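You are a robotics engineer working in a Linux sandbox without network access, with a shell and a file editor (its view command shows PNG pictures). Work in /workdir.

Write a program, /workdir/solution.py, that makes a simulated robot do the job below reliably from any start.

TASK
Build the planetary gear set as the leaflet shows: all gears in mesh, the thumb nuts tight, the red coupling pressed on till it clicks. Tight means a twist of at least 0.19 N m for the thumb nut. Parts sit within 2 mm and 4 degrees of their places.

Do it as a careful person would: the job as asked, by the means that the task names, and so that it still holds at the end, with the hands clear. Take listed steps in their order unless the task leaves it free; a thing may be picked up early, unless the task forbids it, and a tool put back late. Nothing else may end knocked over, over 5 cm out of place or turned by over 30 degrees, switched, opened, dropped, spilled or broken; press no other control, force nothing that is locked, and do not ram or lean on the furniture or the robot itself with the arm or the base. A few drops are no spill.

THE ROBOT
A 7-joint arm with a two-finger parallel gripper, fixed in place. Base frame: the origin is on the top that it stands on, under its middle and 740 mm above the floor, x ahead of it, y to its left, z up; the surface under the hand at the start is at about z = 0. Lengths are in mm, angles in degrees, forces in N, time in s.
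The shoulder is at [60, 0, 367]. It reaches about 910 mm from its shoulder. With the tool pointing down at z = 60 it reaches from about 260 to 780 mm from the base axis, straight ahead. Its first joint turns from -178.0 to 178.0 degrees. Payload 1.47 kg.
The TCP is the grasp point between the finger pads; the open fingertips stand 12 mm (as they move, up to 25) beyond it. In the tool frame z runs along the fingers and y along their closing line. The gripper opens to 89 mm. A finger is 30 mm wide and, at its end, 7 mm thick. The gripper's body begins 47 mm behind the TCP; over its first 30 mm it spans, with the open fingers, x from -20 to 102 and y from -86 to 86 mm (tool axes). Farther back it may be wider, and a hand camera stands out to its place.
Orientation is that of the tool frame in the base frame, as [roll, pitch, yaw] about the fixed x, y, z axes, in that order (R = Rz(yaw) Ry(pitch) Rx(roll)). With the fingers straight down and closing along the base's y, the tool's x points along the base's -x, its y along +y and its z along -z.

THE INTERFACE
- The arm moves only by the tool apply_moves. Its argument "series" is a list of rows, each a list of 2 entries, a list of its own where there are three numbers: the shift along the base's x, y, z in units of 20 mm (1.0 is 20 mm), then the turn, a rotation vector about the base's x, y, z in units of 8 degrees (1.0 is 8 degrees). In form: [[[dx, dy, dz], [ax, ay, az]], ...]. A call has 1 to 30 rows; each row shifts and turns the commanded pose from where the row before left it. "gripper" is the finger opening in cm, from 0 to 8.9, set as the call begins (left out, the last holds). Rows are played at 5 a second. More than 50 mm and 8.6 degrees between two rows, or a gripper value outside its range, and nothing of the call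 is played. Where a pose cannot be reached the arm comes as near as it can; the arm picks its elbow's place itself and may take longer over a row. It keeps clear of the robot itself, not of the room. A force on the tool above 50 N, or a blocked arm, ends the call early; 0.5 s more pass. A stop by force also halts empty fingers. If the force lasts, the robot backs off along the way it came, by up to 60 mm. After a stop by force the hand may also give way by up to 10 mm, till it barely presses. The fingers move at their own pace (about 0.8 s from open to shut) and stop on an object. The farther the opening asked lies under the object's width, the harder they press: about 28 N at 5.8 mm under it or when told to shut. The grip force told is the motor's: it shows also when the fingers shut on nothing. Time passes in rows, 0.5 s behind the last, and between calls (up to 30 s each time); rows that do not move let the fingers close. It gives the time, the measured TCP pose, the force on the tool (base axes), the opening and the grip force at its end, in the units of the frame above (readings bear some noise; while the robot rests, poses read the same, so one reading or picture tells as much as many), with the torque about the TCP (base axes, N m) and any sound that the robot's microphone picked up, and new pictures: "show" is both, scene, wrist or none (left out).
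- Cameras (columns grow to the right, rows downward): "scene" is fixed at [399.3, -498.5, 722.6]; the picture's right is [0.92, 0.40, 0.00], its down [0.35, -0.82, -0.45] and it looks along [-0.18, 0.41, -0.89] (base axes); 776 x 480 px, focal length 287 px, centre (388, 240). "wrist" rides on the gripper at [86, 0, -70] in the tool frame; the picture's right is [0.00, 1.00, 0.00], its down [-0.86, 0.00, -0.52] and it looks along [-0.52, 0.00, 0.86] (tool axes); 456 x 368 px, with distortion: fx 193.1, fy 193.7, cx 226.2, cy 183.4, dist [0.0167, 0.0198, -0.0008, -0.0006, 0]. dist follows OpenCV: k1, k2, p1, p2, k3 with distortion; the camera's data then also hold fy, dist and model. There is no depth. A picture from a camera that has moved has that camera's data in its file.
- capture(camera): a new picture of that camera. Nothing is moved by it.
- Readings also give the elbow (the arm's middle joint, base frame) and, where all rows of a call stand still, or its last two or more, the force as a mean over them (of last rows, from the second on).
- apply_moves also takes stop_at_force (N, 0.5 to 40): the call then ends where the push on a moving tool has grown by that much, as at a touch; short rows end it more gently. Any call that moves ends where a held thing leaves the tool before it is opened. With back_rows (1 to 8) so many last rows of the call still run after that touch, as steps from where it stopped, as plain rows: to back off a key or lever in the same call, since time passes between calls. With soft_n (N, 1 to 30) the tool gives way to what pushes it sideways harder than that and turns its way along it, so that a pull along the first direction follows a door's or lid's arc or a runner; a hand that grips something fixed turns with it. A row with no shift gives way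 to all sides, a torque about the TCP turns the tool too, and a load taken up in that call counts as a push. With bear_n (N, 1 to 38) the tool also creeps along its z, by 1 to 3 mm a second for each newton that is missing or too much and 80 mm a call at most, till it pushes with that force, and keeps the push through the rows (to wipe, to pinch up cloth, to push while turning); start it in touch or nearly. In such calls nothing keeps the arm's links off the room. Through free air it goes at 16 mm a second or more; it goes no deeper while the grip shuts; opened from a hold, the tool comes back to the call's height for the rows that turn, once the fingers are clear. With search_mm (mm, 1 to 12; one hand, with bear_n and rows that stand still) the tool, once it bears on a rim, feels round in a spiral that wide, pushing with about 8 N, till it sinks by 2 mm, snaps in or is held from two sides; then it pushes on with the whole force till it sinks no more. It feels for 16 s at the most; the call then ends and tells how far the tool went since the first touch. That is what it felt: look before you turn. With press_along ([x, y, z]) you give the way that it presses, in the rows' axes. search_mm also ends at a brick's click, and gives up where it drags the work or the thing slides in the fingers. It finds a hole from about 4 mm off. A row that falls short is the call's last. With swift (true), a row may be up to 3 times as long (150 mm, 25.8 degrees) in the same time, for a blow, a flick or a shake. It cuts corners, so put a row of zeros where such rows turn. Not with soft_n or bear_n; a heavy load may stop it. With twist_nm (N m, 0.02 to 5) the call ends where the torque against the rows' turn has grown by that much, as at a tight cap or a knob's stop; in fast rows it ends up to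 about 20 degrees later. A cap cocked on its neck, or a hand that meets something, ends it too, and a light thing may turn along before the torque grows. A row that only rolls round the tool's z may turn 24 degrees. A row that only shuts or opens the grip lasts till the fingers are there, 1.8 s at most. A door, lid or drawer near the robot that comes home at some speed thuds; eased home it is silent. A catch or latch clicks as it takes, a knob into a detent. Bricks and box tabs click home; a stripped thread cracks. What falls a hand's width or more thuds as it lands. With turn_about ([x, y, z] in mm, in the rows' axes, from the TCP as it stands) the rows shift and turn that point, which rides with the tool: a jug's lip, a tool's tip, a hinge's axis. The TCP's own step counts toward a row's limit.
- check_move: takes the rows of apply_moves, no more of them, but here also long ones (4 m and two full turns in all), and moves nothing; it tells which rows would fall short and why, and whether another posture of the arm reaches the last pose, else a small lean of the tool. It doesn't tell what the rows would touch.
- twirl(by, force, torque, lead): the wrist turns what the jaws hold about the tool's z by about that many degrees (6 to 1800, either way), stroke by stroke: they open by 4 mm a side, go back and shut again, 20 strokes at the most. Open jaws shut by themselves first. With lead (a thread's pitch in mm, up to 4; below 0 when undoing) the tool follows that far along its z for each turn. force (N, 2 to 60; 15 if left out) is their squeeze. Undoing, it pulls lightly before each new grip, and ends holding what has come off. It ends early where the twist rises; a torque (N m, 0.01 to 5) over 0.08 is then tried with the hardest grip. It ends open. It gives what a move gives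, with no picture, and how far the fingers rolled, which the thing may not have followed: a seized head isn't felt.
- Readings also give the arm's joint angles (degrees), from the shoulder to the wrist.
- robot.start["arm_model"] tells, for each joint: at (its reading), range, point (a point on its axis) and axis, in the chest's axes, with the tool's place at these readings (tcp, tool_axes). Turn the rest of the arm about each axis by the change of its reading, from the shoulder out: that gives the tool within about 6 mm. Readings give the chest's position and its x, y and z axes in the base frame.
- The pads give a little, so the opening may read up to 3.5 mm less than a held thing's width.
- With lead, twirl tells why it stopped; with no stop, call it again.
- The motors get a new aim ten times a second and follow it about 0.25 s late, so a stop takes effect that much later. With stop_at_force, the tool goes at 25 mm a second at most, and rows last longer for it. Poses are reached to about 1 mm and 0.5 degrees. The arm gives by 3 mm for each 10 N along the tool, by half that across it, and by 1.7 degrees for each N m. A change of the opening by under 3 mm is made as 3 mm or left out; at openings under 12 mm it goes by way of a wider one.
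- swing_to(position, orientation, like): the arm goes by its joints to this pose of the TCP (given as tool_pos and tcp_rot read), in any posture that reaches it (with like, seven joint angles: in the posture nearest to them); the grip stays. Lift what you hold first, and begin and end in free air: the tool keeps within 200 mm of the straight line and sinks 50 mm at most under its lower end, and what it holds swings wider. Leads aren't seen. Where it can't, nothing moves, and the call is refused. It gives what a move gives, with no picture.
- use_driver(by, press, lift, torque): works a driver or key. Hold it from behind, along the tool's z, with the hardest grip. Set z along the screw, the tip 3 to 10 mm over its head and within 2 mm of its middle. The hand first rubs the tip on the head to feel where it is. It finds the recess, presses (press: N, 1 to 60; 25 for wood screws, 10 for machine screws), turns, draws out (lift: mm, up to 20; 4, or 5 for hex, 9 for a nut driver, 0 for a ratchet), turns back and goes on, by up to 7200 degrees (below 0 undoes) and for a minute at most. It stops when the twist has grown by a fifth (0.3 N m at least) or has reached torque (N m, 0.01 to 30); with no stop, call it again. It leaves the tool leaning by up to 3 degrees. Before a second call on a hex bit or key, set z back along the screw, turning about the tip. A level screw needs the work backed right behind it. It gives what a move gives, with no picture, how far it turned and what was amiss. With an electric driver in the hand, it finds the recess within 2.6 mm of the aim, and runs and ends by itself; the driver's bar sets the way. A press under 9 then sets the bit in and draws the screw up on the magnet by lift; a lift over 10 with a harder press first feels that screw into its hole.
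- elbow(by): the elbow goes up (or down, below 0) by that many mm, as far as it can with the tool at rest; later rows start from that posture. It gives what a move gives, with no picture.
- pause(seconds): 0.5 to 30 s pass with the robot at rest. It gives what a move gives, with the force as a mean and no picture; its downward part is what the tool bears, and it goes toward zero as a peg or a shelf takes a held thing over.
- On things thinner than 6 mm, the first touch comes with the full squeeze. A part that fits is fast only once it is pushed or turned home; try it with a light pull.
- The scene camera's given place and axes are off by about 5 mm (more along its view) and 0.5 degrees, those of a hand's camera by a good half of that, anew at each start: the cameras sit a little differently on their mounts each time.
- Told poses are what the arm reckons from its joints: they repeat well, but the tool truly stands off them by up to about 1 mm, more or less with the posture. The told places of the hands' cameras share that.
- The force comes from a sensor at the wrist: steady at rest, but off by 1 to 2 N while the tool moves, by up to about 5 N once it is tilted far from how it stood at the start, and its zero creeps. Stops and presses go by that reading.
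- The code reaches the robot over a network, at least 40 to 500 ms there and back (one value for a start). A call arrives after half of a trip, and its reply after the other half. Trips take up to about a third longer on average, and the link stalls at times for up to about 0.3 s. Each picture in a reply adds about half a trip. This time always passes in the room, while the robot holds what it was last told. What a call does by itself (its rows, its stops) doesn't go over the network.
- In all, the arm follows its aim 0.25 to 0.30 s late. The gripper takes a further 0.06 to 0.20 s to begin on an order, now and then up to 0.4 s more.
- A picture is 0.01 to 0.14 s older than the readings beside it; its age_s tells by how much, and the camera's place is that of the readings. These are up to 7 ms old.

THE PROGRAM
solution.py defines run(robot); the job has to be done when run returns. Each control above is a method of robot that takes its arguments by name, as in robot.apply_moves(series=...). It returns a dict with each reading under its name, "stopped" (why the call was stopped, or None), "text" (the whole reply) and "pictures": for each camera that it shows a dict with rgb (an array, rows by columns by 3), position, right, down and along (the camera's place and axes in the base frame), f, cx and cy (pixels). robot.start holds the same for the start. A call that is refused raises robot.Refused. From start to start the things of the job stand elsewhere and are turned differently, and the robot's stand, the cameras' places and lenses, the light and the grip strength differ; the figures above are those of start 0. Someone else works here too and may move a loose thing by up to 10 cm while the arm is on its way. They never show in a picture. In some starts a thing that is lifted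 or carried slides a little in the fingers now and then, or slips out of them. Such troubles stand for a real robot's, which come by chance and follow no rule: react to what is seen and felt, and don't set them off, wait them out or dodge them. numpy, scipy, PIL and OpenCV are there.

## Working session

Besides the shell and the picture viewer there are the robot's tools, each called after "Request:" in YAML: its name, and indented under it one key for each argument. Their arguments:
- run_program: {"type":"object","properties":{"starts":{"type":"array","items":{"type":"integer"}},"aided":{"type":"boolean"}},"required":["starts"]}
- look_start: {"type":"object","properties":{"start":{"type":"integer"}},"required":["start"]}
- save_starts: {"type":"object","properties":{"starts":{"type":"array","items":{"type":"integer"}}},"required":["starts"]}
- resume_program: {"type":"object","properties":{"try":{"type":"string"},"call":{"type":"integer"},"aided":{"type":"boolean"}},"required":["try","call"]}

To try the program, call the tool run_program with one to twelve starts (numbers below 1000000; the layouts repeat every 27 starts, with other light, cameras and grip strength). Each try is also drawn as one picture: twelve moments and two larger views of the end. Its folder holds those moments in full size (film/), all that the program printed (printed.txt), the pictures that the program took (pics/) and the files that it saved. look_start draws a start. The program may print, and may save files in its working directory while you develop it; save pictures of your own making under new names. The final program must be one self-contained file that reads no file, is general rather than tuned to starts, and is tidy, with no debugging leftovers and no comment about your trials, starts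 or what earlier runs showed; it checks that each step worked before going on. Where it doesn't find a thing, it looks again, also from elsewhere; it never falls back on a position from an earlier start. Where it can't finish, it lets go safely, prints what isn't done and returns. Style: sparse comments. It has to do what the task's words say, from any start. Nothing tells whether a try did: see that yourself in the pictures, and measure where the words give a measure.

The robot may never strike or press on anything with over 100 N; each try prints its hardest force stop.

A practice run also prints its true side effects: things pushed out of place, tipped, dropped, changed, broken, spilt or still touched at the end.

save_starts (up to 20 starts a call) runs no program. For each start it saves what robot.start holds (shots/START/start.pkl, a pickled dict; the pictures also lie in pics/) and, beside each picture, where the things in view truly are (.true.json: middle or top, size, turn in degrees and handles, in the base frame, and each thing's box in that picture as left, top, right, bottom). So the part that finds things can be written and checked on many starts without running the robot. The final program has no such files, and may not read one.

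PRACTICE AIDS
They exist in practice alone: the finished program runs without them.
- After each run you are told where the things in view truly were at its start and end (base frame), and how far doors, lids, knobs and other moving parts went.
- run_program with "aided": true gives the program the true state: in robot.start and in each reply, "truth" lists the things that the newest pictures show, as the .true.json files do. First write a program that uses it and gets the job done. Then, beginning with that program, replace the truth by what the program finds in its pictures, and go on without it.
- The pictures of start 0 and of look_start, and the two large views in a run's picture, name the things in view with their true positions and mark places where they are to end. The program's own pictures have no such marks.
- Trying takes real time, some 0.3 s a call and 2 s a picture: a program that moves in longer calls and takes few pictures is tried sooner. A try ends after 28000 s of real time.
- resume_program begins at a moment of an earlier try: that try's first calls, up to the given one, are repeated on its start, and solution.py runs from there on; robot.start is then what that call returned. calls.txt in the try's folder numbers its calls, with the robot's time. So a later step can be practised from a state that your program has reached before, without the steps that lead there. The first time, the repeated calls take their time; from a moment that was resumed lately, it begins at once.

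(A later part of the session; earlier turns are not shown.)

```bash
cd /workdir; cat src/c_arm.py src/d_plan.py
```

```text
# ---------------------------------------------------------------- the arm

FINGERS_DOWN = np.diag([1.0, -1.0, -1.0])
STILL = [[0, 0, 0], [0, 0, 0]]


def hand_pose(p, heading, tilt=0.0):
    """Fingers down, the camera toward the heading, the fingertips tilted toward it."""
    return Pose(np.array(p, float), spin(heading) @ turn([0, -tilt, 0]) @ FINGERS_DOWN)


def heading_of(pose):
    return bearing(pose.R[:, 1]) + 90


def line(a, b, step=40.0, angle=8.0):
    shift, rotation = b.p - a.p, turn_between(a.R, b.R)
    count = int(max(np.linalg.norm(shift) / step, np.linalg.norm(rotation) / angle)) + 1
    return [a.moved(shift * k / count, rotation * k / count) for k in range(1, count + 1)]


class Arm:
    def __init__(self, robot):
        self.robot, self.mount, self.heard = robot, np.zeros(6), ""
        self.note(robot.start)
        model = robot.start["arm_model"]
        chest = Pose(np.array(robot.start["chest position"]), np.array(robot.start["chest axes"]).T)
        self.links = (chest(model["point"]), np.array(model["axis"]) @ chest.R.T, np.array(model["at"]))
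        self.link_tool = Pose(chest(model["tcp"]), self.pose.R)
        self.limits = np.array(model["range"])
        self.shoulder = self.links[0][1]

    def note(self, reply):
        rotation = Rotation.from_euler("xyz", reply["tcp_rot"], degrees=True).as_matrix()
        self.pose = Pose(np.array(reply["tool_pos"], float), rotation)
        self.force, self.moment = np.array(reply["wrist_force"]), np.array(reply["moment"])
        self.joints, self.opening = np.array(reply["joint angles"]), reply["opening"]
        self.stopped, self.reply = reply["stopped"], reply
        self.heard += str(reply.get("heard", ""))

    def call(self, name, **arguments):
        try:
            self.note(getattr(self.robot, name)(**arguments))
        except self.robot.Refused as refusal:
            raise Trouble(f"{name} was refused: {refusal}") from refusal

    def azimuth(self, p):
        return bearing(p - self.shoulder)

    def radius(self, p):
        return float(level_gap(p, self.shoulder))

    def spare_reach(self, pose):
        """How much farther the arm could stretch toward this pose."""
        wrist = pose.inverse()(self.shoulder) + (0, 0, 246.8)
        return 648.5 - float(np.hypot(wrist[2], np.hypot(*wrist[:2]) - 76))

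    def plain_posture(self, pose):
        """Joint angles for a pose, with the elbow straight above the line to the hand."""
        azimuth = self.azimuth(pose.p)
        q = np.array([azimuth, 20, 0, 110, 0, 50, wrap(azimuth - heading_of(pose))])
        for _ in range(80):
            frame, points, axes = Pose(np.zeros(3)), [], []
            for point, axis, angle in zip(*self.links[:2], q - self.links[2]):
                points.append(frame(point))
                axes.append(frame.R @ axis)
                rotation = turn(axis * angle)
                frame = frame @ Pose(point - rotation @ point, rotation)
            tool = frame @ self.link_tool
            error = np.r_[pose.p - tool.p, 300 * np.radians(turn_between(tool.R, pose.R))]
            if np.linalg.norm(error) < 0.1:
                break
            slopes = np.vstack([np.cross(axes, tool.p - points).T, 300 * np.array(axes).T])
            slopes[:, 2] = 0
            step = np.degrees(slopes.T @ np.linalg.solve(slopes @ slopes.T + 25 * np.eye(6), error))
            q = np.clip(q + step * min(1, 15 / abs(step).max()), *self.limits.T)
        return q

    def swing(self, pose):
        angles = Rotation.from_matrix(pose.R).as_euler("xyz", degrees=True)
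        self.call("swing_to", position=pose.p.tolist(), orientation=angles.tolist(),
                  like=self.plain_posture(pose).tolist())

    def arc(self, a, b, step=45.0):
        """Poses from a to b that go round the base and keep the last joint in its range."""
        def parts(pose):
            azimuth, heading = self.azimuth(pose.p), heading_of(pose)
            return (np.array([self.radius(pose.p), azimuth, pose.p[2], wrap(heading - azimuth)]),
                    spin(-heading) @ pose.R)

        (first, tilted), (last, tilt) = parts(a), parts(b)
        rotation = turn_between(tilted, tilt)

        def between(share):
            radius, azimuth, z, roll = first + (last - first) * share
            return Pose(polar(radius, azimuth, z) + self.shoulder * (1, 1, 0),
                        spin(azimuth + roll) @ turn(rotation * share) @ tilted)

        fine = [between(share) for share in np.linspace(0, 1, 9)]
        count = int(8 * max(max(np.linalg.norm(v.p - u.p) / step, np.linalg.norm(turn_between(u.R, v.R)) / 8.2)
                            for u, v in zip(fine, fine[1:]))) + 1
        return [between(k / count) for k in range(1, count + 1)]

    def rows(self, poses):
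        return [[((b.p - a.p) / 20).tolist(), (turn_between(a.R, b.R) / 8).tolist()]
                for a, b in zip([self.pose] + poses, poses)]

    def can_follow(self, poses):
        rows = self.rows(poses[::-1][::len(poses) // 25 + 1][::-1])
        return "every row is in reach" in self.robot.check_move(series=rows)["text"]

    def follow(self, poses, **options):
        """Plays a path; tells whether it ran to its end."""
        rows = self.rows([pose for a, b in zip([self.pose] + poses, poses) for pose in line(a, b, 48, 8.4)])
        for first in range(0, len(rows), 30):
            self.call("apply_moves", series=rows[first:first + 30], **options)
            if self.stopped:
                return False
        return True

    def move(self, pose, step=40.0, **options):
        return self.follow(line(self.pose, pose, step), **options)

    def settle(self, pose, within=0.5):
        for _ in range(3):
            there = (np.linalg.norm(pose.p - self.pose.p) < within
                     and np.linalg.norm(turn_between(self.pose.R, pose.R)) < 0.5)
            if there or not self.move(pose, stop_at_force=10):
                break

    def roll(self, angle, step=22.0, after=0, **options):
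        """Turns the upright hand on the spot, after so many rows of rest."""
        count = int(abs(angle) / step) + 1
        row = [[0, 0, 0], [0, 0, angle / count / 8]]
        self.call("apply_moves", series=[STILL] * after + [row] * count, **options)

    def wait(self, rows=1, **options):
        self.call("apply_moves", series=[STILL] * rows, **options)

    def grip(self, opening):
        self.wait(gripper=float(np.clip(opening / 10, 0, 8.9)))

    def look(self):
        self.wait(show="wrist")
        return View(self.reply["pictures"]["wrist"], self.mount, self.pose, self.opening)


# ---------------------------------------------------------------- the work place

def hand_boxes(opening):
    """Low and high corners of boxes around the hand, in the tool frame; the six of the fingers first."""
    y, z = opening / 2, tip_reach(opening)
    finger = [(15, y + 7.5, z - 9, z), (15, y + 13.5, z - 38, z - 9), (16, y + 22, z - 55, z - 38)]
    boxes = [[(-x, min(side * y, side * out), top), (x, max(side * y, side * out), tip)]
             for x, out, top, tip in finger for side in (-1, 1)]
    rest = [(-22, 22, max(y + 47, 64), -85, -30), (-34, 40, 64, -140, -45), (-60, -30, 36, -114, -66),
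            (74, 114, 26, -94, -51), (38, 80, 14, -117, -78), (-48, 48, 48, -200, -140),
            (-122, 50, 55, -300, -200)]
    return np.array(boxes + [[(x0, -half, z0), (x1, half, z1)] for x0, x1, half, z0, z1 in rest])


def corners(boxes):
    return np.vstack([grid(*box.T) for box in boxes])


def box_gap(pose, boxes, points):
    """The least distance between boxes and points, up to 25 mm."""
    local, least = (points - pose.p) @ pose.R, 25.0
    for low, high in boxes:
        near = local[(local[:, 2] > low[2] - least) & (local[:, 2] < high[2] + least)]
        if len(near):
            outside = np.maximum(np.maximum(low - near, near - high), 0)
            least = min(least, float(np.sqrt(np.einsum("ij,ij->i", outside, outside).min())))
    return least


def part_gap(part, points):
    """The least distance between the cylinder around a part and points."""
    local, half = part.pose.inverse()(points), part.shape.height / 2
    beside = np.hypot(*local[:, :2].T) - np.hypot(*part.shape.skin[:, :2].T).max()
    return float(np.hypot(np.maximum(beside, 0), np.maximum(abs(local[:, 2] - half) - half, 0)).min())


def stand_points():
    """The robot's own plate, pedestal and column."""
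    plate = grid(np.linspace(-137, 137, 35), np.linspace(-128, 213, 43), [65, 82, 100])
    plate = plate[(plate[:, 2] == 100) | (abs(plate[:, 0]) > 136) | (abs(plate[:, 1] - 42.5) > 170)]
    angles = np.arange(0, 360, 5.0)
    return np.vstack([plate] + [polar(110, angles, z) for z in range(0, 65, 8)]
                     + [polar(65, angles, z) + (60, 0, 0) for z in range(100, 400, 20)])


# The height of each part's foot: when it is home, where the hand lets go of it,
# up to which it is caught and cannot fall, and just clear of what it fits into.
HEIGHTS = {"ring": (22, 24.8, 27, 32), "bush": (7, 7, 13.3, 19), "pin": (5, 5, 13.2, 19),
           "planet": (22, 22, 48, 60), "sun": (13, 13, 21, 32), "cover": (48, 48, 62, 87),
           "nut": (53, 60, 62.5, 70), "coupling": (69.3, 76.3, 79, 87)}
MAP_TICKS = np.arange(-960, 960, 4.0)
SURE, DOUBTFUL = 1.0, 0.62


class Site:
    """The bench, the carrier, the parts built onto it (in its frame) and the loose parts."""

    def __init__(self, carrier):
        self.carrier, self.built, self.loose, self.stand = carrier, [], [], stand_points()
        self.margins = np.full((len(MAP_TICKS),) * 2, 99, np.float32)

    def assembly(self, without=None):
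        shape = SHAPES["carrier"]
        for part in self.built:
            shape = shape if part is without else shape.plus(part.shape, part.pose)
        return shape

    def seat(self, kind, index=0):
        """Where a part belongs in the carrier's frame; gears are turned so as to mesh."""
        spots = {"pin": PIN_SPOTS, "planet": PIN_SPOTS, "nut": POST_SPOTS}.get(kind, np.zeros((1, 3)))
        yaw, way = 0.0, bearing(PIN_SPOTS[index])
        if kind in ("planet", "sun"):
            yaw = way + (self.built[0].pose.yaw - way) * TEETH["ring"] / TEETH["planet"]
        if kind == "sun":
            yaw = way + (180 - (yaw - way - 180) * TEETH["planet"]) / TEETH["sun"]
        return Pose(spots[index] + UP * HEIGHTS[kind][0], spin(yaw))

    def obstacles(self, without=(), near=None):
        points = np.vstack([self.stand, self.carrier(SHAPES["carrier"].skin)]
                           + [self.carrier(part.skin) for part in self.built]
                           + [thing.skin for thing in self.loose if thing not in without])
        return points if near is None else points[level_gap(points, near) < 330]

    def margin(self, points):
        """How far the points lie inside the bare bench; below zero over its edge or a strange thing."""
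        return View.sample(self.margins, (points[..., 1::-1] - MAP_TICKS[0]) / 4)

    def survey(self, views, wanted, dismissed):
        """Maps the bare bench and finds the loose parts, in the numbers wanted."""
        points = grid(MAP_TICKS, MAP_TICKS, [0])
        bare = np.max([view.sample(view.colours[BENCH], view.pixel(points))
                       * (level_gap(points, view.eye) < 2.5 * view.eye[2]) for view in views], 0) > 0.6

        def draw_margins():
            image = cv2.morphologyEx(bare.reshape(self.margins.shape).astype(np.uint8), cv2.MORPH_OPEN, np.ones((3, 3)))
            image = cv2.morphologyEx(image, cv2.MORPH_CLOSE, np.ones((2, 2)))
            self.margins = 4 * (cv2.distanceTransform(image, cv2.DIST_L2, 3)
                                - cv2.distanceTransform(1 - image, cv2.DIST_L2, 3))

        def bench_around(spot, radius):
            return float((self.margin(spot + polar(radius, np.arange(0, 360, 10.0))) > 0).mean())

        def plausible(spot, radius):
            aside = np.cross(unit(self.carrier.p), spot)[2]
            on_carrier = abs(self.carrier.inverse()(spot)[:2]).max() < 72
            return abs(aside) < 420 and not on_carrier and vacant(spot) and bench_around(spot, radius + 22) > 0.3

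        def vacant(spot):
            return all(level_gap(other.skin, spot).min() > 7 for other in self.loose)

        def missing(kind):
            return sum(other.kind == kind for other in self.loose) < wanted[kind]

        draw_margins()
        self.loose = []
        for least in (SURE, DOUBTFUL):
            found = [thing for kind in filter(missing, wanted)
                     for thing in detect(views, kind, unit(self.carrier.p) * 500, plausible)]
            for thing in found:
                reach = level_gap(thing.skin, thing.middle).max()
                thing.score -= thing.lying * (0.05 + max(0.8 - bench_around(thing.middle, reach + 10), 0))
                thing.score -= 0.3 * sum(other.kind == thing.kind and level_gap(other.middle, thing.middle) < 8
                                         and abs(other.pose.lean - thing.pose.lean) < 10 for other in dismissed)
            for thing in sorted(found, key=lambda thing: -thing.score):
                if thing.score > least and missing(thing.kind) and vacant(thing.middle):
                    self.loose.append(thing)
        for thing in self.loose:
            bare |= level_gap(points, thing.middle) < level_gap(thing.skin, thing.middle).max() + 8
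        bare |= level_gap(points, self.carrier.p) < 108
        draw_margins()


# ---------------------------------------------------------------- planning

# The width that is gripped, from where to where along the axis, and how far
# above the foot the fingertips have to stay while the part is fitted.
GRIPS = {"ring": (15.7, 0, 14, 0.7), "bush": (24, 7.5, 14.4, 8.5), "pin": (12, 17, 48, 33),
         "planet": (22, 14, 24.6, 15.4), "sun": (12, 25, 67.5, 37), "cover": (30, 6, 17.6, 8.3),
         "nut": (25, 13, 23.4, 9), "coupling": (28, 0, 19.6, 5)}
FALLEN_GRIPS = {**GRIPS, "planet": (41, 0, 14, 0)}
RING_WALL = 56.8


@dataclass
class Grasp:
    tool: Pose
    width: float
    lean: float
    cost: float
    opening: float = 0.0
    hover: Pose = None


def resting(kind, rotation):
    return Pose(-UP * (SHAPES[kind].skin @ rotation.T)[:, 2].min(), rotation)


def best_pinch(thing, lean, tilt, goal, side):
    """The best place for the pads on a part that leans toward x over the origin and is to end at a goal lean."""
    width, first, last, clear = (GRIPS if thing.upright else FALLEN_GRIPS)[thing.kind]
    part = Pose(UP * thing.pose.p[2], turn([0, lean, 0]))
    skin, spine = part(thing.shape.skin), part(grid([0], [side], np.arange(first, last, 0.5)))
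    boxes, reach, floor = hand_boxes(width + 1.6), tip_reach(width), skin[:, 2].min()
    set_down = resting(thing.kind, turn([0, goal, 0])) @ part.inverse()
    attitude, outline, options = hand_pose([0, 0, 0], 0, tilt), corners(hand_boxes(width + 6)), []
    heights = [(clear, 0), (1.5, 14)] if thing.upright else [(1.5, 0), (5, 0), (10, 0)]
    # Held near the pads' edge, the bush gets past the posts.
    aside = 10 * (thing.kind == "bush" and thing.upright)
    for share, x, (height, cost) in product((0.5, 0.25, 0.8), (0, -8, aside or 8), heights):
        tool = attitude.moved(spine[int(share * len(spine))] - x * attitude.R[:, 0])
        tips = tool([[-15, 0, reach], [15, 0, reach]])[:, 2].min()
        tool = tool.moved(tool.axis * (tips - floor - height) / -tool.axis[2])
        local = tool.inverse()(spine)
        bitten = local[(abs(local[:, 0]) < 13.5) & (local[:, 2] < reach) & (local[:, 2] > reach - 32)]
        bite, room = len(bitten) / 2, (set_down @ tool)(outline)[:, 2].min()
        if bite >= 5 and tool(outline)[:, 2].min() > 0.5 and room > 0.5:
            cost += 2.5 * max(12 - bite, 0) - 0.2 * bite + 0.3 * abs(bitten[:, 0].mean() - aside)
            options.append(Grasp(tool, width, goal, cost + (goal != lean) * 2 * max(4 - room, 0)))
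    for option in sorted(options, key=lambda option: option.cost):
        if side or box_gap(option.tool, boxes, skin) > 0.5:
            return option
    return None


class Planner:
    def __init__(self, arm, site):
        self.arm, self.site = arm, site

    def reach_cost(self, tool):
        spare, roll = self.arm.spare_reach(tool), abs(wrap(heading_of(tool) - self.arm.azimuth(tool.p)))
        if not 8 < spare < 488 or roll > 145:
            return np.inf
        sideways = np.cross(polar(1, self.arm.azimuth(tool.p)), tool.axis)[2]
        return 0.5 * max(30 - spare, 0) + 0.3 * max(spare - 440, 0) + 0.06 * roll + 15 * abs(sideways)

    def room_cost(self, tools, opening, obstacles):
        boxes = hand_boxes(opening)
        gap = min(box_gap(tool, boxes, obstacles) for tool in tools)
        if gap < 1:
            return np.inf
        points = tools[0](corners(boxes))
        overhang = np.maximum(8 - self.site.margin(points) - 0.4 * points[:, 2], 0)
        return 3 * max(8 - gap, 0) + min(1.5 * overhang[:48].max(), 30) + min(0.3 * overhang[48:].max(), 25)

    def pinches(self, thing, dragging):
        """All ways to put the pads on a part, with no regard to its surroundings."""
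        lean = 0 if thing.upright else thing.pose.lean if thing.lying else 180
        around = self.arm.azimuth(thing.middle) + np.arange(-140, 141, 10)
        ring = thing.kind == "ring"
        tilts = [0] if ring and not dragging else range(-45, 61, 5) if lean else range(-40, 46, 5)
        for sign, tilt, side in product((1, -1) if lean else (1,), tilts, (RING_WALL, -RING_WALL) if ring else (0,)):
            goals = [(90 * sign * (lean > 135), 0)] + [(lean * sign, 90)] * (lean > 0 and tilt % 15 == 0)
            for goal, cost in goals:
                pinch = best_pinch(thing, lean * sign, tilt, goal, side)
                if pinch is None:
                    continue
                steepest = max(abs(tilt), abs(tilt + lean * sign - goal))
                cost += pinch.cost + 0.35 * steepest + 4 * (tilt != 0)
                for heading in [bearing(sign * thing.pose.axis)] if thing.lying else around:
                    tool = Pose(thing.pose.p * (1, 1, 0), spin(heading)) @ pinch.tool
                    steady = np.linalg.norm(turn_between(tool.R, self.arm.pose.R)) < 6
                    yield Grasp(tool, pinch.width, goal, cost + self.reach_cost(tool) - 4 * steady)

    def grasps(self, thing, without=(), dragging=False):
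        """The best few grasps that are in reach and clear of everything else."""
        obstacles, top = self.site.obstacles([thing, *without], thing.middle), thing.skin[:, 2].max()
        found = []
        for pinch in sorted(self.pinches(thing, dragging), key=lambda pinch: pinch.cost):
            if np.isinf(pinch.cost) or (len(found) >= 6 and pinch.cost > found[5].cost):
                break
            tool = pinch.tool
            back = -tool.axis * max(top + 14 - tool([0, 0, 25])[2], 30) / -tool.axis[2]
            path = [tool.moved(back * share) for share in (0, 0.5, 1)]
            path += [path[2].moved(UP * z) for z in (30, 60) if self.arm.radius(tool.p) < 330]
            cost, extra = min((self.room_cost(path, pinch.width + extra, obstacles) + cost, extra)
                              for extra, cost in ((14, 0), (7, 8)))
            if np.isfinite(cost + self.reach_cost(path[2])):
                found.append(Grasp(tool, pinch.width, pinch.lean, pinch.cost + cost, pinch.width + extra, path[2]))
                found.sort(key=lambda grasp: grasp.cost)
        return found[:6]

    def fitting(self, held, width, seat):
        """The best pose of the hand for putting the held part onto its seat, as a turn about the seat's axis."""
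        if held.pose.lean < 158:
            return None
        step = PERIODS[held.kind] if held.kind in ("planet", "sun", "cover") else 4
        obstacles, best = self.site.obstacles(near=seat.p), (np.inf, None)
        lift = UP * (4 if held.kind == "ring" else 0.5)
        for angle in np.arange(0, 360, step):
            tool = spun(seat, [angle])[0] @ held.pose.inverse()
            cost = self.reach_cost(tool) + 0.02 * np.linalg.norm(turn_between(tool.R, self.arm.pose.R))
            if cost < best[0]:
                tools = [tool.moved(lift + UP * height) for height in (0, 4, 12)]
                cost += self.room_cost(tools, width + 6, obstacles) + self.room_cost(tools[1:], width + 6, obstacles)
                best = min(best, (cost, angle), key=lambda pair: pair[0])
        return best[1]

    def rest_pose(self, held, lean, spot, heading):
        """The hand's pose that sets the held part on a spot with a given lean."""
        x, _, z = held.pose.axis
        tool = hand_pose([0, 0, 0], heading, wrap(np.degrees(np.arctan2(x, -z)) - lean))
        part = Thing(held.kind, tool @ held.pose)
        if lean == 0:
            tool = tool.moved(0, np.degrees(np.cross(part.pose.axis, UP)))
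            part = Thing(held.kind, tool @ held.pose)
        return tool.moved((spot - part.middle) * (1, 1, 0) - UP * part.skin[:, 2].min())

    def resting_place(self, held, width, lean, origin, shunned=None):
        """A bare spot near the carrier and well away from a shunned one, and the hand's heading there."""
        arm, obstacles = self.arm, self.site.obstacles()
        centre = self.site.carrier.p
        # A lying part is easiest to raise when it is well out and its top points to the base.
        lying = lean % 180 != 0
        rolls = (135, -135, 115, -115) if lying and lean > 0 else (0, -25, 25, -60, 60)
        spots = np.vstack([polar(radius, arm.azimuth(centre) + np.arange(-45, 46, 3.0))
                           for radius in range(470 if lying else 310, 660, 20)])
        spots += arm.shoulder * (1, 1, 0)
        size = max(held.shape.radius, held.shape.height / 2 * (lean != 0))
        low = obstacles[obstacles[:, 2] < 70][::3]
        room = np.minimum(self.site.margin(spots), [level_gap(low, spot).min() for spot in spots]) - size
        costs = 0.8 * np.maximum(45 - room, 0) + 0.03 * level_gap(spots, centre) + 0.02 * level_gap(spots, origin)
        costs += 60 * (level_gap(spots, origin) < 50)
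        if shunned is not None:
            costs += np.maximum(250 - level_gap(spots, shunned), 0)
        best = (np.inf, None, None)
        for k in np.argsort(costs):
            if costs[k] > best[0]:
                break
            for roll in rolls if room[k] > 10 else ():
                heading = arm.azimuth(spots[k]) + roll
                tool = self.rest_pose(held, lean, spots[k], heading)
                cost = costs[k] + self.reach_cost(tool)
                if cost < best[0]:
                    cost += self.room_cost([tool], width + 12, obstacles)
                    best = min(best, (cost, spots[k], heading), key=lambda option: option[0])
        if np.isinf(best[0]):
            raise Trouble(f"there is no free spot for the {held.kind}")
        return best[1:]

    def drag(self, ring):
        """A short way along which the ring can slide into easy reach."""
        obstacles, options = self.site.obstacles([ring], ring.middle), []
        for angle, length in product(range(0, 360, 15), range(25, 130, 10)):
            shift = polar(length, angle)
            way = ring.middle + np.linspace(0.2, 1, 5)[:, None] * shift
            gap = min(self.site.margin(way).min(), min(level_gap(obstacles, spot).min() for spot in way)) - 65
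            if 240 < self.arm.radius(way[-1]) < 745 and gap > 2:
                options.append((0.2 * length + max(20 - gap, 0), shift))
        return min(options, key=lambda option: option[0])[1] if options else None
```

```bash
cd /workdir; cat src/e_job.py
```

```text
# ---------------------------------------------------------------- the job

STEPS = ([("ring", 0), ("bush", 0)] + [(kind, k) for kind in ("pin", "planet") for k in range(3)]
         + [("sun", 0), ("cover", 0)] + [("nut", k) for k in range(3)] + [("coupling", 0)])
# Views of the bench: the hand's distance from the base, its offset to the side, its height and its tilt.
SURVEY = [(200, 0, 150, -22), (290, 70, 190, 5), (290, -70, 190, 5), (440, -80, 190, 22), (440, 80, 190, 22),
          (630, 70, 190, 30), (630, -70, 190, 30), (430, 0, 300, 20)]
TWISTS = {"planet": (6, -6, 12, 3, -3), "sun": (6, -6, 12, -12, 3), "cover": (1.5, -1.5, 3, -3)}
TIGHT, TIGHTEN = 0.2, 0.25
STROKE = 100.0
# What hangs from the hand travels above the tallest loose part.
LEVEL = 72


class Job:
    def __init__(self, robot):
        self.start, self.arm = robot.start, Arm(robot)
        self.site = Site(Pose(np.array([2000.0, 0, 0])))
        self.planner = Planner(self.arm, self.site)
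        self.held, self.width = None, 0.0
        self.surveyed, self.lost_at, self.dismissed = False, None, []

    # -------- moving

    def raised(self, tool, level):
        """The pose, lifted till the hand and what it holds are above a level."""
        points = corners(hand_boxes(self.arm.opening))
        points = points if self.held is None else np.vstack([points, self.held.skin[::5]])
        return tool.moved(UP * max(level - tool(points)[:, 2].min(), 0))

    def gap(self, tool, obstacles, opening=None):
        gap = box_gap(tool, hand_boxes(opening or self.arm.opening), obstacles)
        if self.held is not None:
            gap = min(gap, part_gap(Thing(self.held.kind, tool @ self.held.pose), obstacles))
        return gap

    def route(self, goal, opening=None, step=42.0):
        """Up, round at a height that clears all that is known, and down again."""
        arm, obstacles = self.arm, self.site.obstacles()
        for level in range(LEVEL, 240, 12):
            top = self.raised(arm.pose, level)
            across = [self.raised(tool, level) for tool in arm.arc(top, self.raised(goal, level), step)]
            if all(self.gap(tool, obstacles, opening) > 9 for tool in [top] + across):
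                break
        return line(arm.pose, top, step) + across + line(across[-1], goal, step)

    def check_motion(self):
        if self.held is not None and self.arm.opening < self.width - 4.5:
            kind, self.held, self.lost_at = self.held.kind, None, self.arm.pose(self.held.middle)
            raise Slip(f"the {kind} slipped out of the fingers")

    def travel(self, goal, opening=None):
        arm = self.arm
        options = {} if opening is None else {"gripper": min(opening / 10, 8.9)}
        heavy = self.held is not None and self.held.kind == "ring"
        arrived = arm.follow(self.route(self.raised(goal, LEVEL - 4), opening, 20 if heavy else 42), **options)
        self.check_motion()
        if arrived and np.linalg.norm(goal.p - arm.pose.p) > 3:
            self.feel(goal, 8)
        if not arrived or np.linalg.norm(goal.p - arm.pose.p) > 6:
            raise Trouble(f"the arm did not get through: {arm.stopped or 'out of reach'}")

    def feel(self, goal, force=5.0, step=5.0):
        """Moves until something is touched; tells how much of the way was left."""
        way = unit(goal.p - self.arm.pose.p)
        self.arm.move(goal, step, stop_at_force=force)
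        self.check_motion()
        return float((goal.p - self.arm.pose.p) @ way)

    def withdraw(self, height):
        """Rises straight up, or first comes out from under the robot's own plate."""
        start, obstacles = self.arm.pose, self.site.obstacles(near=self.arm.pose.p)

        def way(shift):
            out = start.moved(shift)
            return (line(start, start.moved(UP * 3)) + line(start.moved(UP * 3), out, 12)
                    + line(out, out.moved(UP * (110 - shift[2])), 20))

        if min(self.gap(start.moved(UP * z), self.site.stand) for z in range(0, 110, 10)) < 5:
            headings = self.arm.azimuth(start.p) + np.arange(-90, 91, 30)
            shifts = [polar(*option) for option in product((20, 40, 65), headings, (4, 15, 30, 45))]
            shifts += [UP * 3 - 55 * start.axis]
            path = way(max(shifts, key=lambda shift: -0.02 * np.linalg.norm(shift) + sum(
                min(self.gap(tool, obstacles), 7) - 7 for tool in way(shift))))
            self.arm.follow(path[:-1], stop_at_force=12)
        else:
            self.arm.follow(line(start, start.moved(UP * 12), 6) + [start.moved(UP * height)])
        self.check_motion()

    def over_bench(self, radius, side, z, tilt):
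        ahead = self.arm.azimuth(self.site.carrier.p)
        return hand_pose(self.arm.shoulder * (1, 1, 0) + polar(radius, ahead, z) + polar(side, ahead + 90), ahead, tilt)

    def straighten(self):
        """Brings the elbow and the wrist back to their plain posture once they have wandered off."""
        if abs(self.arm.joints[2]) > 40 or abs(self.arm.joints[4]) > 65:
            home = self.over_bench(420, 0, 240, 0)
            self.arm.follow(self.route(home))
            self.arm.swing(home)

    # -------- looking

    def find_carrier(self):
        arm, pictures = self.arm, self.start["pictures"]
        views = [View(pictures["scene"]), View(pictures["wrist"], None, arm.pose, arm.opening)]
        arm.move(arm.pose.moved(UP * max(380 - arm.pose.p[2], 0)), gripper=8.9)
        for roll in (None, -90, 0, 90, 0):
            if roll is not None:
                azimuth = arm.azimuth(arm.pose.p)
                arm.swing(hand_pose(polar(330, azimuth, 400) + arm.shoulder * (1, 1, 0), azimuth + roll))
                arm.wait(show="both")
                views = [View(arm.reply["pictures"]["scene"]), arm.look()]
            score, spot = max((carrier_spot(view) for view in views), key=lambda found: found[0])
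            if score > (0.65 if roll is None else 0.5):
                self.site.carrier = Pose(spot)
                arm.swing(self.over_bench(arm.radius(spot) - 30, 0, 330, 0))
                if self.place_carrier(range(0, 360, 3)):
                    return
        raise Trouble("the carrier was not found")

    def place_carrier(self, turns):
        """Finds the carrier anew from above its last place."""
        arm, site = self.arm, self.site
        for roll in (0, 50):
            heading = arm.azimuth(site.carrier.p) + roll
            self.travel(hand_pose(site.carrier.p + UP * 215 - polar(45, heading), heading))
            view, shape = arm.look(), site.assembly()
            score, spot = carrier_spot(view)
            for centre in (spot, site.carrier.p):
                pose = edge_search([view], shape, spun(Pose(centre, site.carrier.R), turns), disc(16, 2))
                pose = edge_fit([view], shape, pose, freedom(3, 3, 3, yaw=3))
                if edge_scores([view], shape, pose)[0] > 0.45:
                    site.carrier = Pose(pose.p * (1, 1, 0), pose.R)
                    return True
        return False

    def calibrate(self):
        arm, site, views = self.arm, self.site, []
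        for roll in (100, 0, -100):
            heading = arm.azimuth(site.carrier.p) + roll
            self.travel(hand_pose(site.carrier.p + UP * 100 - polar(15, heading), heading))
            views.append(arm.look())
        # Only the square outline tells the carrier's three thirds apart.
        score, mount, pose = max((fit_mount(views, pose) for pose in spun(site.carrier, (0, 120, 240))),
                                 key=lambda fit: fit[0])
        if score < 0.42:
            raise Trouble("the pictures of the carrier do not agree")
        arm.mount, site.carrier = mount, pose

    def survey(self, shift=0):
        arm, site, views = self.arm, self.site, []
        self.straighten()
        stops = [(radius + shift, side, z, tilt) for radius, side, z, tilt in SURVEY]
        if self.lost_at is not None:
            along, side, _ = spin(-arm.azimuth(site.carrier.p)) @ (self.lost_at - arm.shoulder)
            radius, tilt = np.clip(along - 70, 270, 700), np.interp(along, (300, 500, 800), (0, 15, 30))
            stops += [(radius, np.clip(side, -40, 40) + aside, 135, tilt) for aside in (-50, 50)]
        for stop in stops:
            self.travel(self.over_bench(*stop), 89)
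            views.append(arm.look())
        wanted = {kind: COUNTS[kind] - sum(part.kind == kind for part in site.built) for kind in COUNTS}
        site.survey(views, {kind: count for kind, count in wanted.items() if count}, self.dismissed)
        self.surveyed, self.lost_at = True, None

    def track(self, view):
        """Follows the carrier and the turn of the ring."""
        site, shape = self.site, self.site.assembly()
        if self.held is not None:
            shape = shape.behind(self.held.shape, site.carrier.inverse() @ view.tool @ self.held.pose)
        pose = edge_search([view], shape, [site.carrier], disc(4, 1))
        pose = edge_fit([view], shape, pose, freedom(2, 2, 1, yaw=2))
        if edge_scores([view], shape, pose)[0] < 0.3:
            return False
        site.carrier = pose
        if 0 < len(site.built) < 9:
            site.built[0].pose = self.match(view, site.built[0]).pose
        return True

    def match(self, view, part):
        """Draws a part of the assembly onto its edges."""
        site, period = self.site, PERIODS.get(part.kind)
        shape = part.shape.behind(site.assembly(part), part.pose.inverse())
        turns = np.arange(-period / 2, period / 2, period / 12) if part.kind in TEETH else [0]
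        pose = edge_search([view], shape, spun(site.carrier @ part.pose, turns), disc(1, 0.5))
        pose = edge_fit([view], shape, pose, freedom(0.4, 0.4, yaw=bool(period)), (1.5, 1.5))
        score = float(edge_scores([view], shape, pose)[0])
        return Thing(part.kind, Pose(part.pose.p, site.carrier.R.T @ pose.R), score)

    def inspect(self, seat):
        """Looks at a place on the carrier from up to three sides; yields the views."""
        arm, site = self.arm, self.site
        for roll in (0, -80, 80):
            spot = site.carrier(seat.p * (0.5, 0.5, 0))
            heading = arm.azimuth(spot) + roll
            tool = hand_pose(spot + UP * max(site.assembly().height + 45, seat.p[2] + 80) - polar(10, heading), heading, 5)
            self.travel(tool, 70)
            view = arm.look()
            if self.track(view):
                yield view
            elif not self.place_carrier(range(-45, 46, 3)):
                raise Trouble("the carrier is not in its place")

    def seated(self, kind, seat):
        """The part as it is seen on its seat, if it is there."""
        for view in self.inspect(seat):
            part = self.match(view, Thing(kind, seat))
            if part.score > 0.42:
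                return part
        return None

    def watch_hold(self, view):
        """Follows the held part, which may slide or swivel between the pads."""
        arm, held, tool, fits = self.arm, self.held, view.tool, holds(view, self.held)
        rate = lambda seen: np.array([edge_scores([seen], held.shape, seen.tool @ fit)[0] for fit in fits])
        scores = rate(view)
        if scores[1] > scores[0] + 0.05:
            # Another background tells a true change from a chance likeness.
            arm.move(tool.moved(UP * 35))
            self.check_motion()
            scores = (scores + 2 * rate(arm.look())) / 3
            self.feel(tool, 8)
        best = int(scores[1] > scores[0] + 0.04)
        self.held = Thing(held.kind, fits[best], float(scores[best]))

    # -------- handling

    def plan(self, thing, dragging=False):
        for grasp in self.planner.grasps(thing, dragging=dragging):
            if self.arm.can_follow(self.route(grasp.hover, grasp.opening) + [grasp.tool]):
                return grasp
        return None

    def dismiss(self, thing, why):
        self.dismissed.append(thing)
        self.lost_at = thing.middle
        raise Trouble(f"the {thing.kind} {why}")

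    def sight(self, thing):
        """Places a loose part and its neighbours exactly from close by."""
        view = self.arm.look()
        for other in self.site.loose:
            if other is not thing and level_gap(other.middle, thing.middle) < 110:
                fit = appraise([view], other, 4)
                other.pose = fit.pose if fit.score > 1.05 else other.pose
        fit = appraise([view], thing, 6)
        if fit.score < (0.68 if edge_scores([view], fit.shape, fit.pose)[0] > 0.33 else 0.85):
            self.dismiss(thing, "is not where it was seen")
        thing.pose = fit.pose

    def grasp(self, thing, grasp, dragging=False):
        arm = self.arm
        for _ in range(3):
            self.travel(grasp.hover, grasp.opening)
            self.sight(thing)
            grasp = self.plan(thing, dragging)
            if grasp is None:
                raise Trouble(f"there is no room for the fingers at the {thing.kind}")
            if np.linalg.norm(turn_between(arm.pose.R, grasp.tool.R)) < 15 and level_gap(arm.pose.p, grasp.hover.p) < 15:
                break
        else:
            self.travel(grasp.hover, grasp.opening)
        arm.move(grasp.hover, gripper=grasp.opening / 10)
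        # The ring needs all the depth that the bench allows.
        deeper = 3.0 * (thing.kind == "ring")
        left = self.feel(grasp.tool.moved(deeper * grasp.tool.axis), 4) - deeper
        if left > 3:
            raise Trouble(f"the fingers met something on their way to the {thing.kind}")
        if arm.stopped:
            arm.move(arm.pose.moved(UP * 0.6))
        arm.grip(0)
        if abs(arm.opening + 0.5 - grasp.width) > 3.5:
            self.lost_at = thing.middle
            raise Trouble(f"the fingers missed the {thing.kind}")
        pose = arm.pose.inverse() @ thing.pose
        pose = pose.moved(0, np.degrees(np.cross(pose.axis, unit(pose.axis * (1, 0, 1)))))
        if thing.kind != "ring":
            pose.p[1] = 0
        self.site.loose.remove(thing)
        self.held, self.width = Thing(thing.kind, pose), arm.opening
        return grasp

    def release(self, extra):
        self.held = None
        self.arm.grip(self.arm.opening + extra)
        self.withdraw(40)

    def set_down(self, lean, shunned=None):
        arm, planner = self.arm, self.planner
        self.watch_hold(arm.look())
        spot, heading = planner.resting_place(self.held, self.width, lean, arm.pose.p, shunned)
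        self.travel(planner.rest_pose(self.held, lean, spot, heading).moved(UP * 20))
        self.watch_hold(arm.look())
        tool = planner.rest_pose(self.held, lean, spot, heading)
        arm.settle(tool.moved(UP * 15), 0.8)
        if self.feel(tool.moved(-UP * 8), 6 if self.held.kind == "ring" else 3, 2.5) > 15:
            self.surveyed = False
            raise Trouble(f"the spot for the {self.held.kind} is not bare")
        pose = arm.pose @ self.held.pose
        thing = Thing(self.held.kind, resting(self.held.kind, pose.R if lean else spin(pose.yaw)))
        thing.pose.p[:2] = pose.p[:2]
        self.release(12)
        self.site.loose.append(thing)

    def pull_in(self, ring):
        """Slides the ring, which is too heavy for a tilted hand, into easy reach."""
        shift, grasp = self.planner.drag(ring), self.plan(ring, True)
        if shift is None or grasp is None:
            return False
        self.grasp(ring, grasp, True)
        self.arm.move(self.arm.pose.moved(shift + UP * 0.5), 5, stop_at_force=15)
        pose = self.arm.pose @ self.held.pose
        self.release(12)
        self.site.loose.append(Thing("ring", Pose(pose.p * (1, 1, 0), spin(pose.yaw))))
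        return True

    def clear_away(self, others, thing):
        """Moves one of the parts that are in a thing's way."""
        for other in others:
            if self.plan(other):
                self.set_down(self.take(other), thing.middle)
                return True
        return False

    def take(self, thing):
        """Lifts a part, or else makes way for that; tells the lean that it is to be set down with."""
        grasp = self.plan(thing)
        if grasp is not None:
            grasp = self.grasp(thing, grasp)
            self.withdraw(45)
            return grasp.lean
        ring, grasps = thing.kind == "ring", self.planner.grasps
        others = sorted((other for other in self.site.loose
                         if other is not thing and level_gap(other.skin, thing.middle).min() < 170),
                        key=lambda other: level_gap(other.middle, thing.middle))
        if not (self.clear_away((other for other in others[:4] if grasps(thing, [other])), thing)
                or (ring and self.pull_in(thing))
                or (grasps(thing, others, ring) and self.clear_away(others, thing))):
            self.dismiss(thing, "cannot be reached")
        return None

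    def choose(self, kind):
        for shift in (0, 35):
            if not self.surveyed:
                self.survey(shift)
            things = [thing for thing in self.site.loose if thing.kind == kind]
            if things:
                # The easiest first: it may stand in the way of the others.
                return min(things, key=lambda thing: abs(self.arm.radius(thing.middle) - 450)
                           + 300 * (not thing.upright) + 600 * max(1.1 - thing.score, 0))
            self.surveyed = False
        raise Trouble(f"no {kind} was found")

    # -------- fitting

    def letting_go(self, kind, index):
        seat = self.site.seat(kind, index)
        return self.site.carrier @ seat.moved(UP * (HEIGHTS[kind][1] - seat.p[2]))

    def insert(self, kind, index, angle):
        """Brings the held part onto its seat; tells whether it went far enough to be let go."""
        arm, (_, goal, caught, clear) = self.arm, HEIGHTS[kind]
        period = PERIODS[kind] if kind in TWISTS else 360

        def tool(height, twist=0.0):
            seat = self.letting_go(kind, index)
            near = (arm.pose @ self.held.pose).yaw if twist is not None else seat.yaw + angle
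            turned = near - seat.yaw - (wrap(near - seat.yaw, period) if kind in TWISTS else 0) + (twist or 0)
            return spun(seat, [turned])[0].moved(UP * height) @ self.held.pose.inverse()

        self.travel(tool(max(clear, 74) - goal, None))
        for height in sorted({max(clear, 74) - goal, clear - goal}, reverse=True):
            if arm.pose.p[2] - tool(height).p[2] > 3:
                arm.move(tool(arm.pose.p[2] - tool(0).p[2]))
                if self.feel(tool(height)) > 2.5:
                    return False
            view = arm.look()
            self.check_motion()
            self.watch_hold(view)
            if not self.track(view):
                if not self.place_carrier(range(-45, 46, 3)):
                    raise Trouble("the carrier is not in its place")
                return False
        home = tool(0)
        arm.settle(home.moved(UP * (clear - goal)))
        twists, searches = list(TWISTS.get(kind, ())), 2
        pivot = Pose(self.letting_go(kind, index).p)
        high = self.feel(home.moved(-UP * 6), 5, 2.5) - 6
        while high > 1.5:
            if twists and high < 20:
                twisted = pivot @ Pose(np.zeros(3), spin(twists.pop(0))) @ pivot.inverse() @ home
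                arm.follow([arm.pose.moved(UP * 2), twisted.moved(UP * (high + 2))])
                left = self.feel(twisted.moved(-UP * 6), 5, 2.5) - 6
            elif searches:
                searches -= 1
                arm.wait(3, bear_n=8, search_mm=4, press_along=[0, 0, -1])
                self.check_motion()
                arm.move(arm.pose.moved(UP * 0.3 * max(arm.force[2] - 1, 0)))
                left = arm.pose.p[2] - home.p[2]
                home = Pose(np.array([*arm.pose.p[:2], home.p[2]]), home.R)
            else:
                break
            high = left
        return -3.5 < high < caught - goal

    def wring(self, rest, last_heading):
        """Turns the gripped nut in small steps till it is tight or the stroke ends; tells the twist that it held."""
        arm, twists = self.arm, [self.arm.moment[2] - rest]
        while twists[-1] < TIGHTEN and wrap(heading_of(arm.pose) - last_heading) > 0 and len(twists) < 40:
            arm.roll(-2)
            twists.append(arm.moment[2] - rest)
        return max(twists)

    def tighten(self, seat):
        """Runs a nut down in strokes that keep the fingers off the sun's shaft; tells whether it is there."""
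        arm, site = self.arm, self.site
        next(self.inspect(seat), None)
        centre = site.carrier(seat.p * (1, 1, 0) + UP * (70 + 25))
        outward = bearing(centre - site.carrier.p)
        heading = min((outward, outward + 180), key=lambda h: abs(wrap(h - arm.azimuth(centre))))
        tool = hand_pose(centre, heading)
        self.travel(tool.moved(UP * 22), 36)
        arm.settle(tool.moved(UP * 22))
        if self.feel(tool) > 2:
            raise Trouble("the fingers do not get around the nut")
        arm.settle(tool)
        twist = 0.0
        for _ in range(34):
            rest = arm.moment[2]
            arm.grip(0)
            if abs(arm.opening - 24) > 3:
                self.release(10)
                return False
            arm.roll(wrap(heading - STROKE / 2 - heading_of(arm.pose) + 90) - 90, twist_nm=0.1)
            if arm.stopped:
                twist = self.wring(rest, heading - STROKE / 2)
            if twist > TIGHTEN:
                break
            arm.roll(wrap(heading + STROKE / 2 - heading_of(arm.pose) - 90) + 90, after=3, gripper=3.0)
        self.release(7)
        if twist < TIGHT:
            raise Trouble(f"the nut holds only {twist:.2f} N m")
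        return True

    def press_coupling(self):
        """Presses on the lugs with the fingertips, giving way sideways, until the coupling clicks."""
        arm, carrier = self.arm, self.site.carrier
        tool = lambda tips: hand_pose(carrier(UP * (tips + 25)), arm.azimuth(carrier.p))
        self.travel(tool(115), 4.5)
        arm.settle(tool(115))
        arm.wait(3)
        rest, arm.heard = arm.force, ""
        if self.feel(tool(90), 4, 2.5) < 2:
            self.withdraw(40)
            return False
        for _ in range(30):
            push = arm.force - rest
            if "snap" in arm.heard or "click" in arm.heard or push[2] > 34 or arm.pose.p[2] < tool(90).p[2]:
                break
            arm.move(arm.pose.moved(push * (0.1, 0.1, 0) - UP * 1.2))
        high = arm.pose.p[2] - tool(95.3).p[2]
        self.withdraw(40)
        if abs(high) > 2:
            raise Trouble("the coupling did not click home")
        return True

    def recover(self):
        """Gets the hand empty and clear."""
        self.surveyed = False
        if self.held is not None:
            try:
                self.withdraw(45)
                self.set_down(0 if (self.arm.pose @ self.held.pose).lean < 45 else
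                              np.copysign(90, self.held.pose.axis[0]))
                return
            except Trouble:
                if self.held is not None:
                    self.feel(self.arm.pose.moved(-UP * 150))
        self.release(6)

    def fit(self, kind, index):
        """One try at getting a part from the bench onto its seat; tells whether it was let go there."""
        self.straighten()
        lean = self.take(self.choose(kind))
        if lean is None:
            return False
        for _ in range(3 if lean == 0 else 0):
            angle = self.planner.fitting(self.held, self.width, self.letting_go(kind, index))
            if angle is None:
                break
            if self.insert(kind, index, angle):
                self.release(6)
                return True
            self.withdraw(45)
        self.set_down(lean)
        return False

    def secure(self, kind, seat):
        """Makes a placed part fast where it needs that; gives the part once it is seen on its seat."""
        if kind == "nut" and not self.tighten(seat):
            return None
        if kind == "coupling" and not self.press_coupling():
            return None
        return self.seated(kind, seat)

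    def step(self, kind, index):
        site, placed, troubles = self.site, False, 0
        for _ in range(24):
            try:
                placed = placed or self.fit(kind, index)
                part = self.secure(kind, site.seat(kind, index)) if placed else None
                if part is not None:
                    site.built.append(part)
                    return
                if placed:
                    placed = False
                    raise Trouble(f"the {kind} is not on its seat")
            except Trouble as trouble:
                print(f"{kind}: {trouble}")
                troubles += 1
                # What slips right over its seat may fall onto it.
                placed |= isinstance(trouble, Slip) and level_gap(self.lost_at, self.letting_go(kind, index).p) < 15
                self.recover()
                if troubles == 7:
                    break
        raise Trouble(f"the {kind} could not be fitted")

    def build(self):
        for attempt in range(3):
            try:
                if attempt == 0 or not self.place_carrier(range(0, 360, 3)):
                    self.find_carrier()
                self.calibrate()
                break
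            except Trouble:
                if attempt == 2:
                    raise
        for kind, index in STEPS:
            self.step(kind, index)


def run(robot):
    job = Job(robot)
    try:
        job.build()
        print("The gear set is built.")
    except Trouble as trouble:
        print(f"Stopped: {trouble}. Not done:", ", ".join(kind for kind, _ in STEPS[len(job.site.built):]))
    job.arm.move(job.arm.pose.moved(UP * max(260 - job.arm.pose.p[2], 0)))
```

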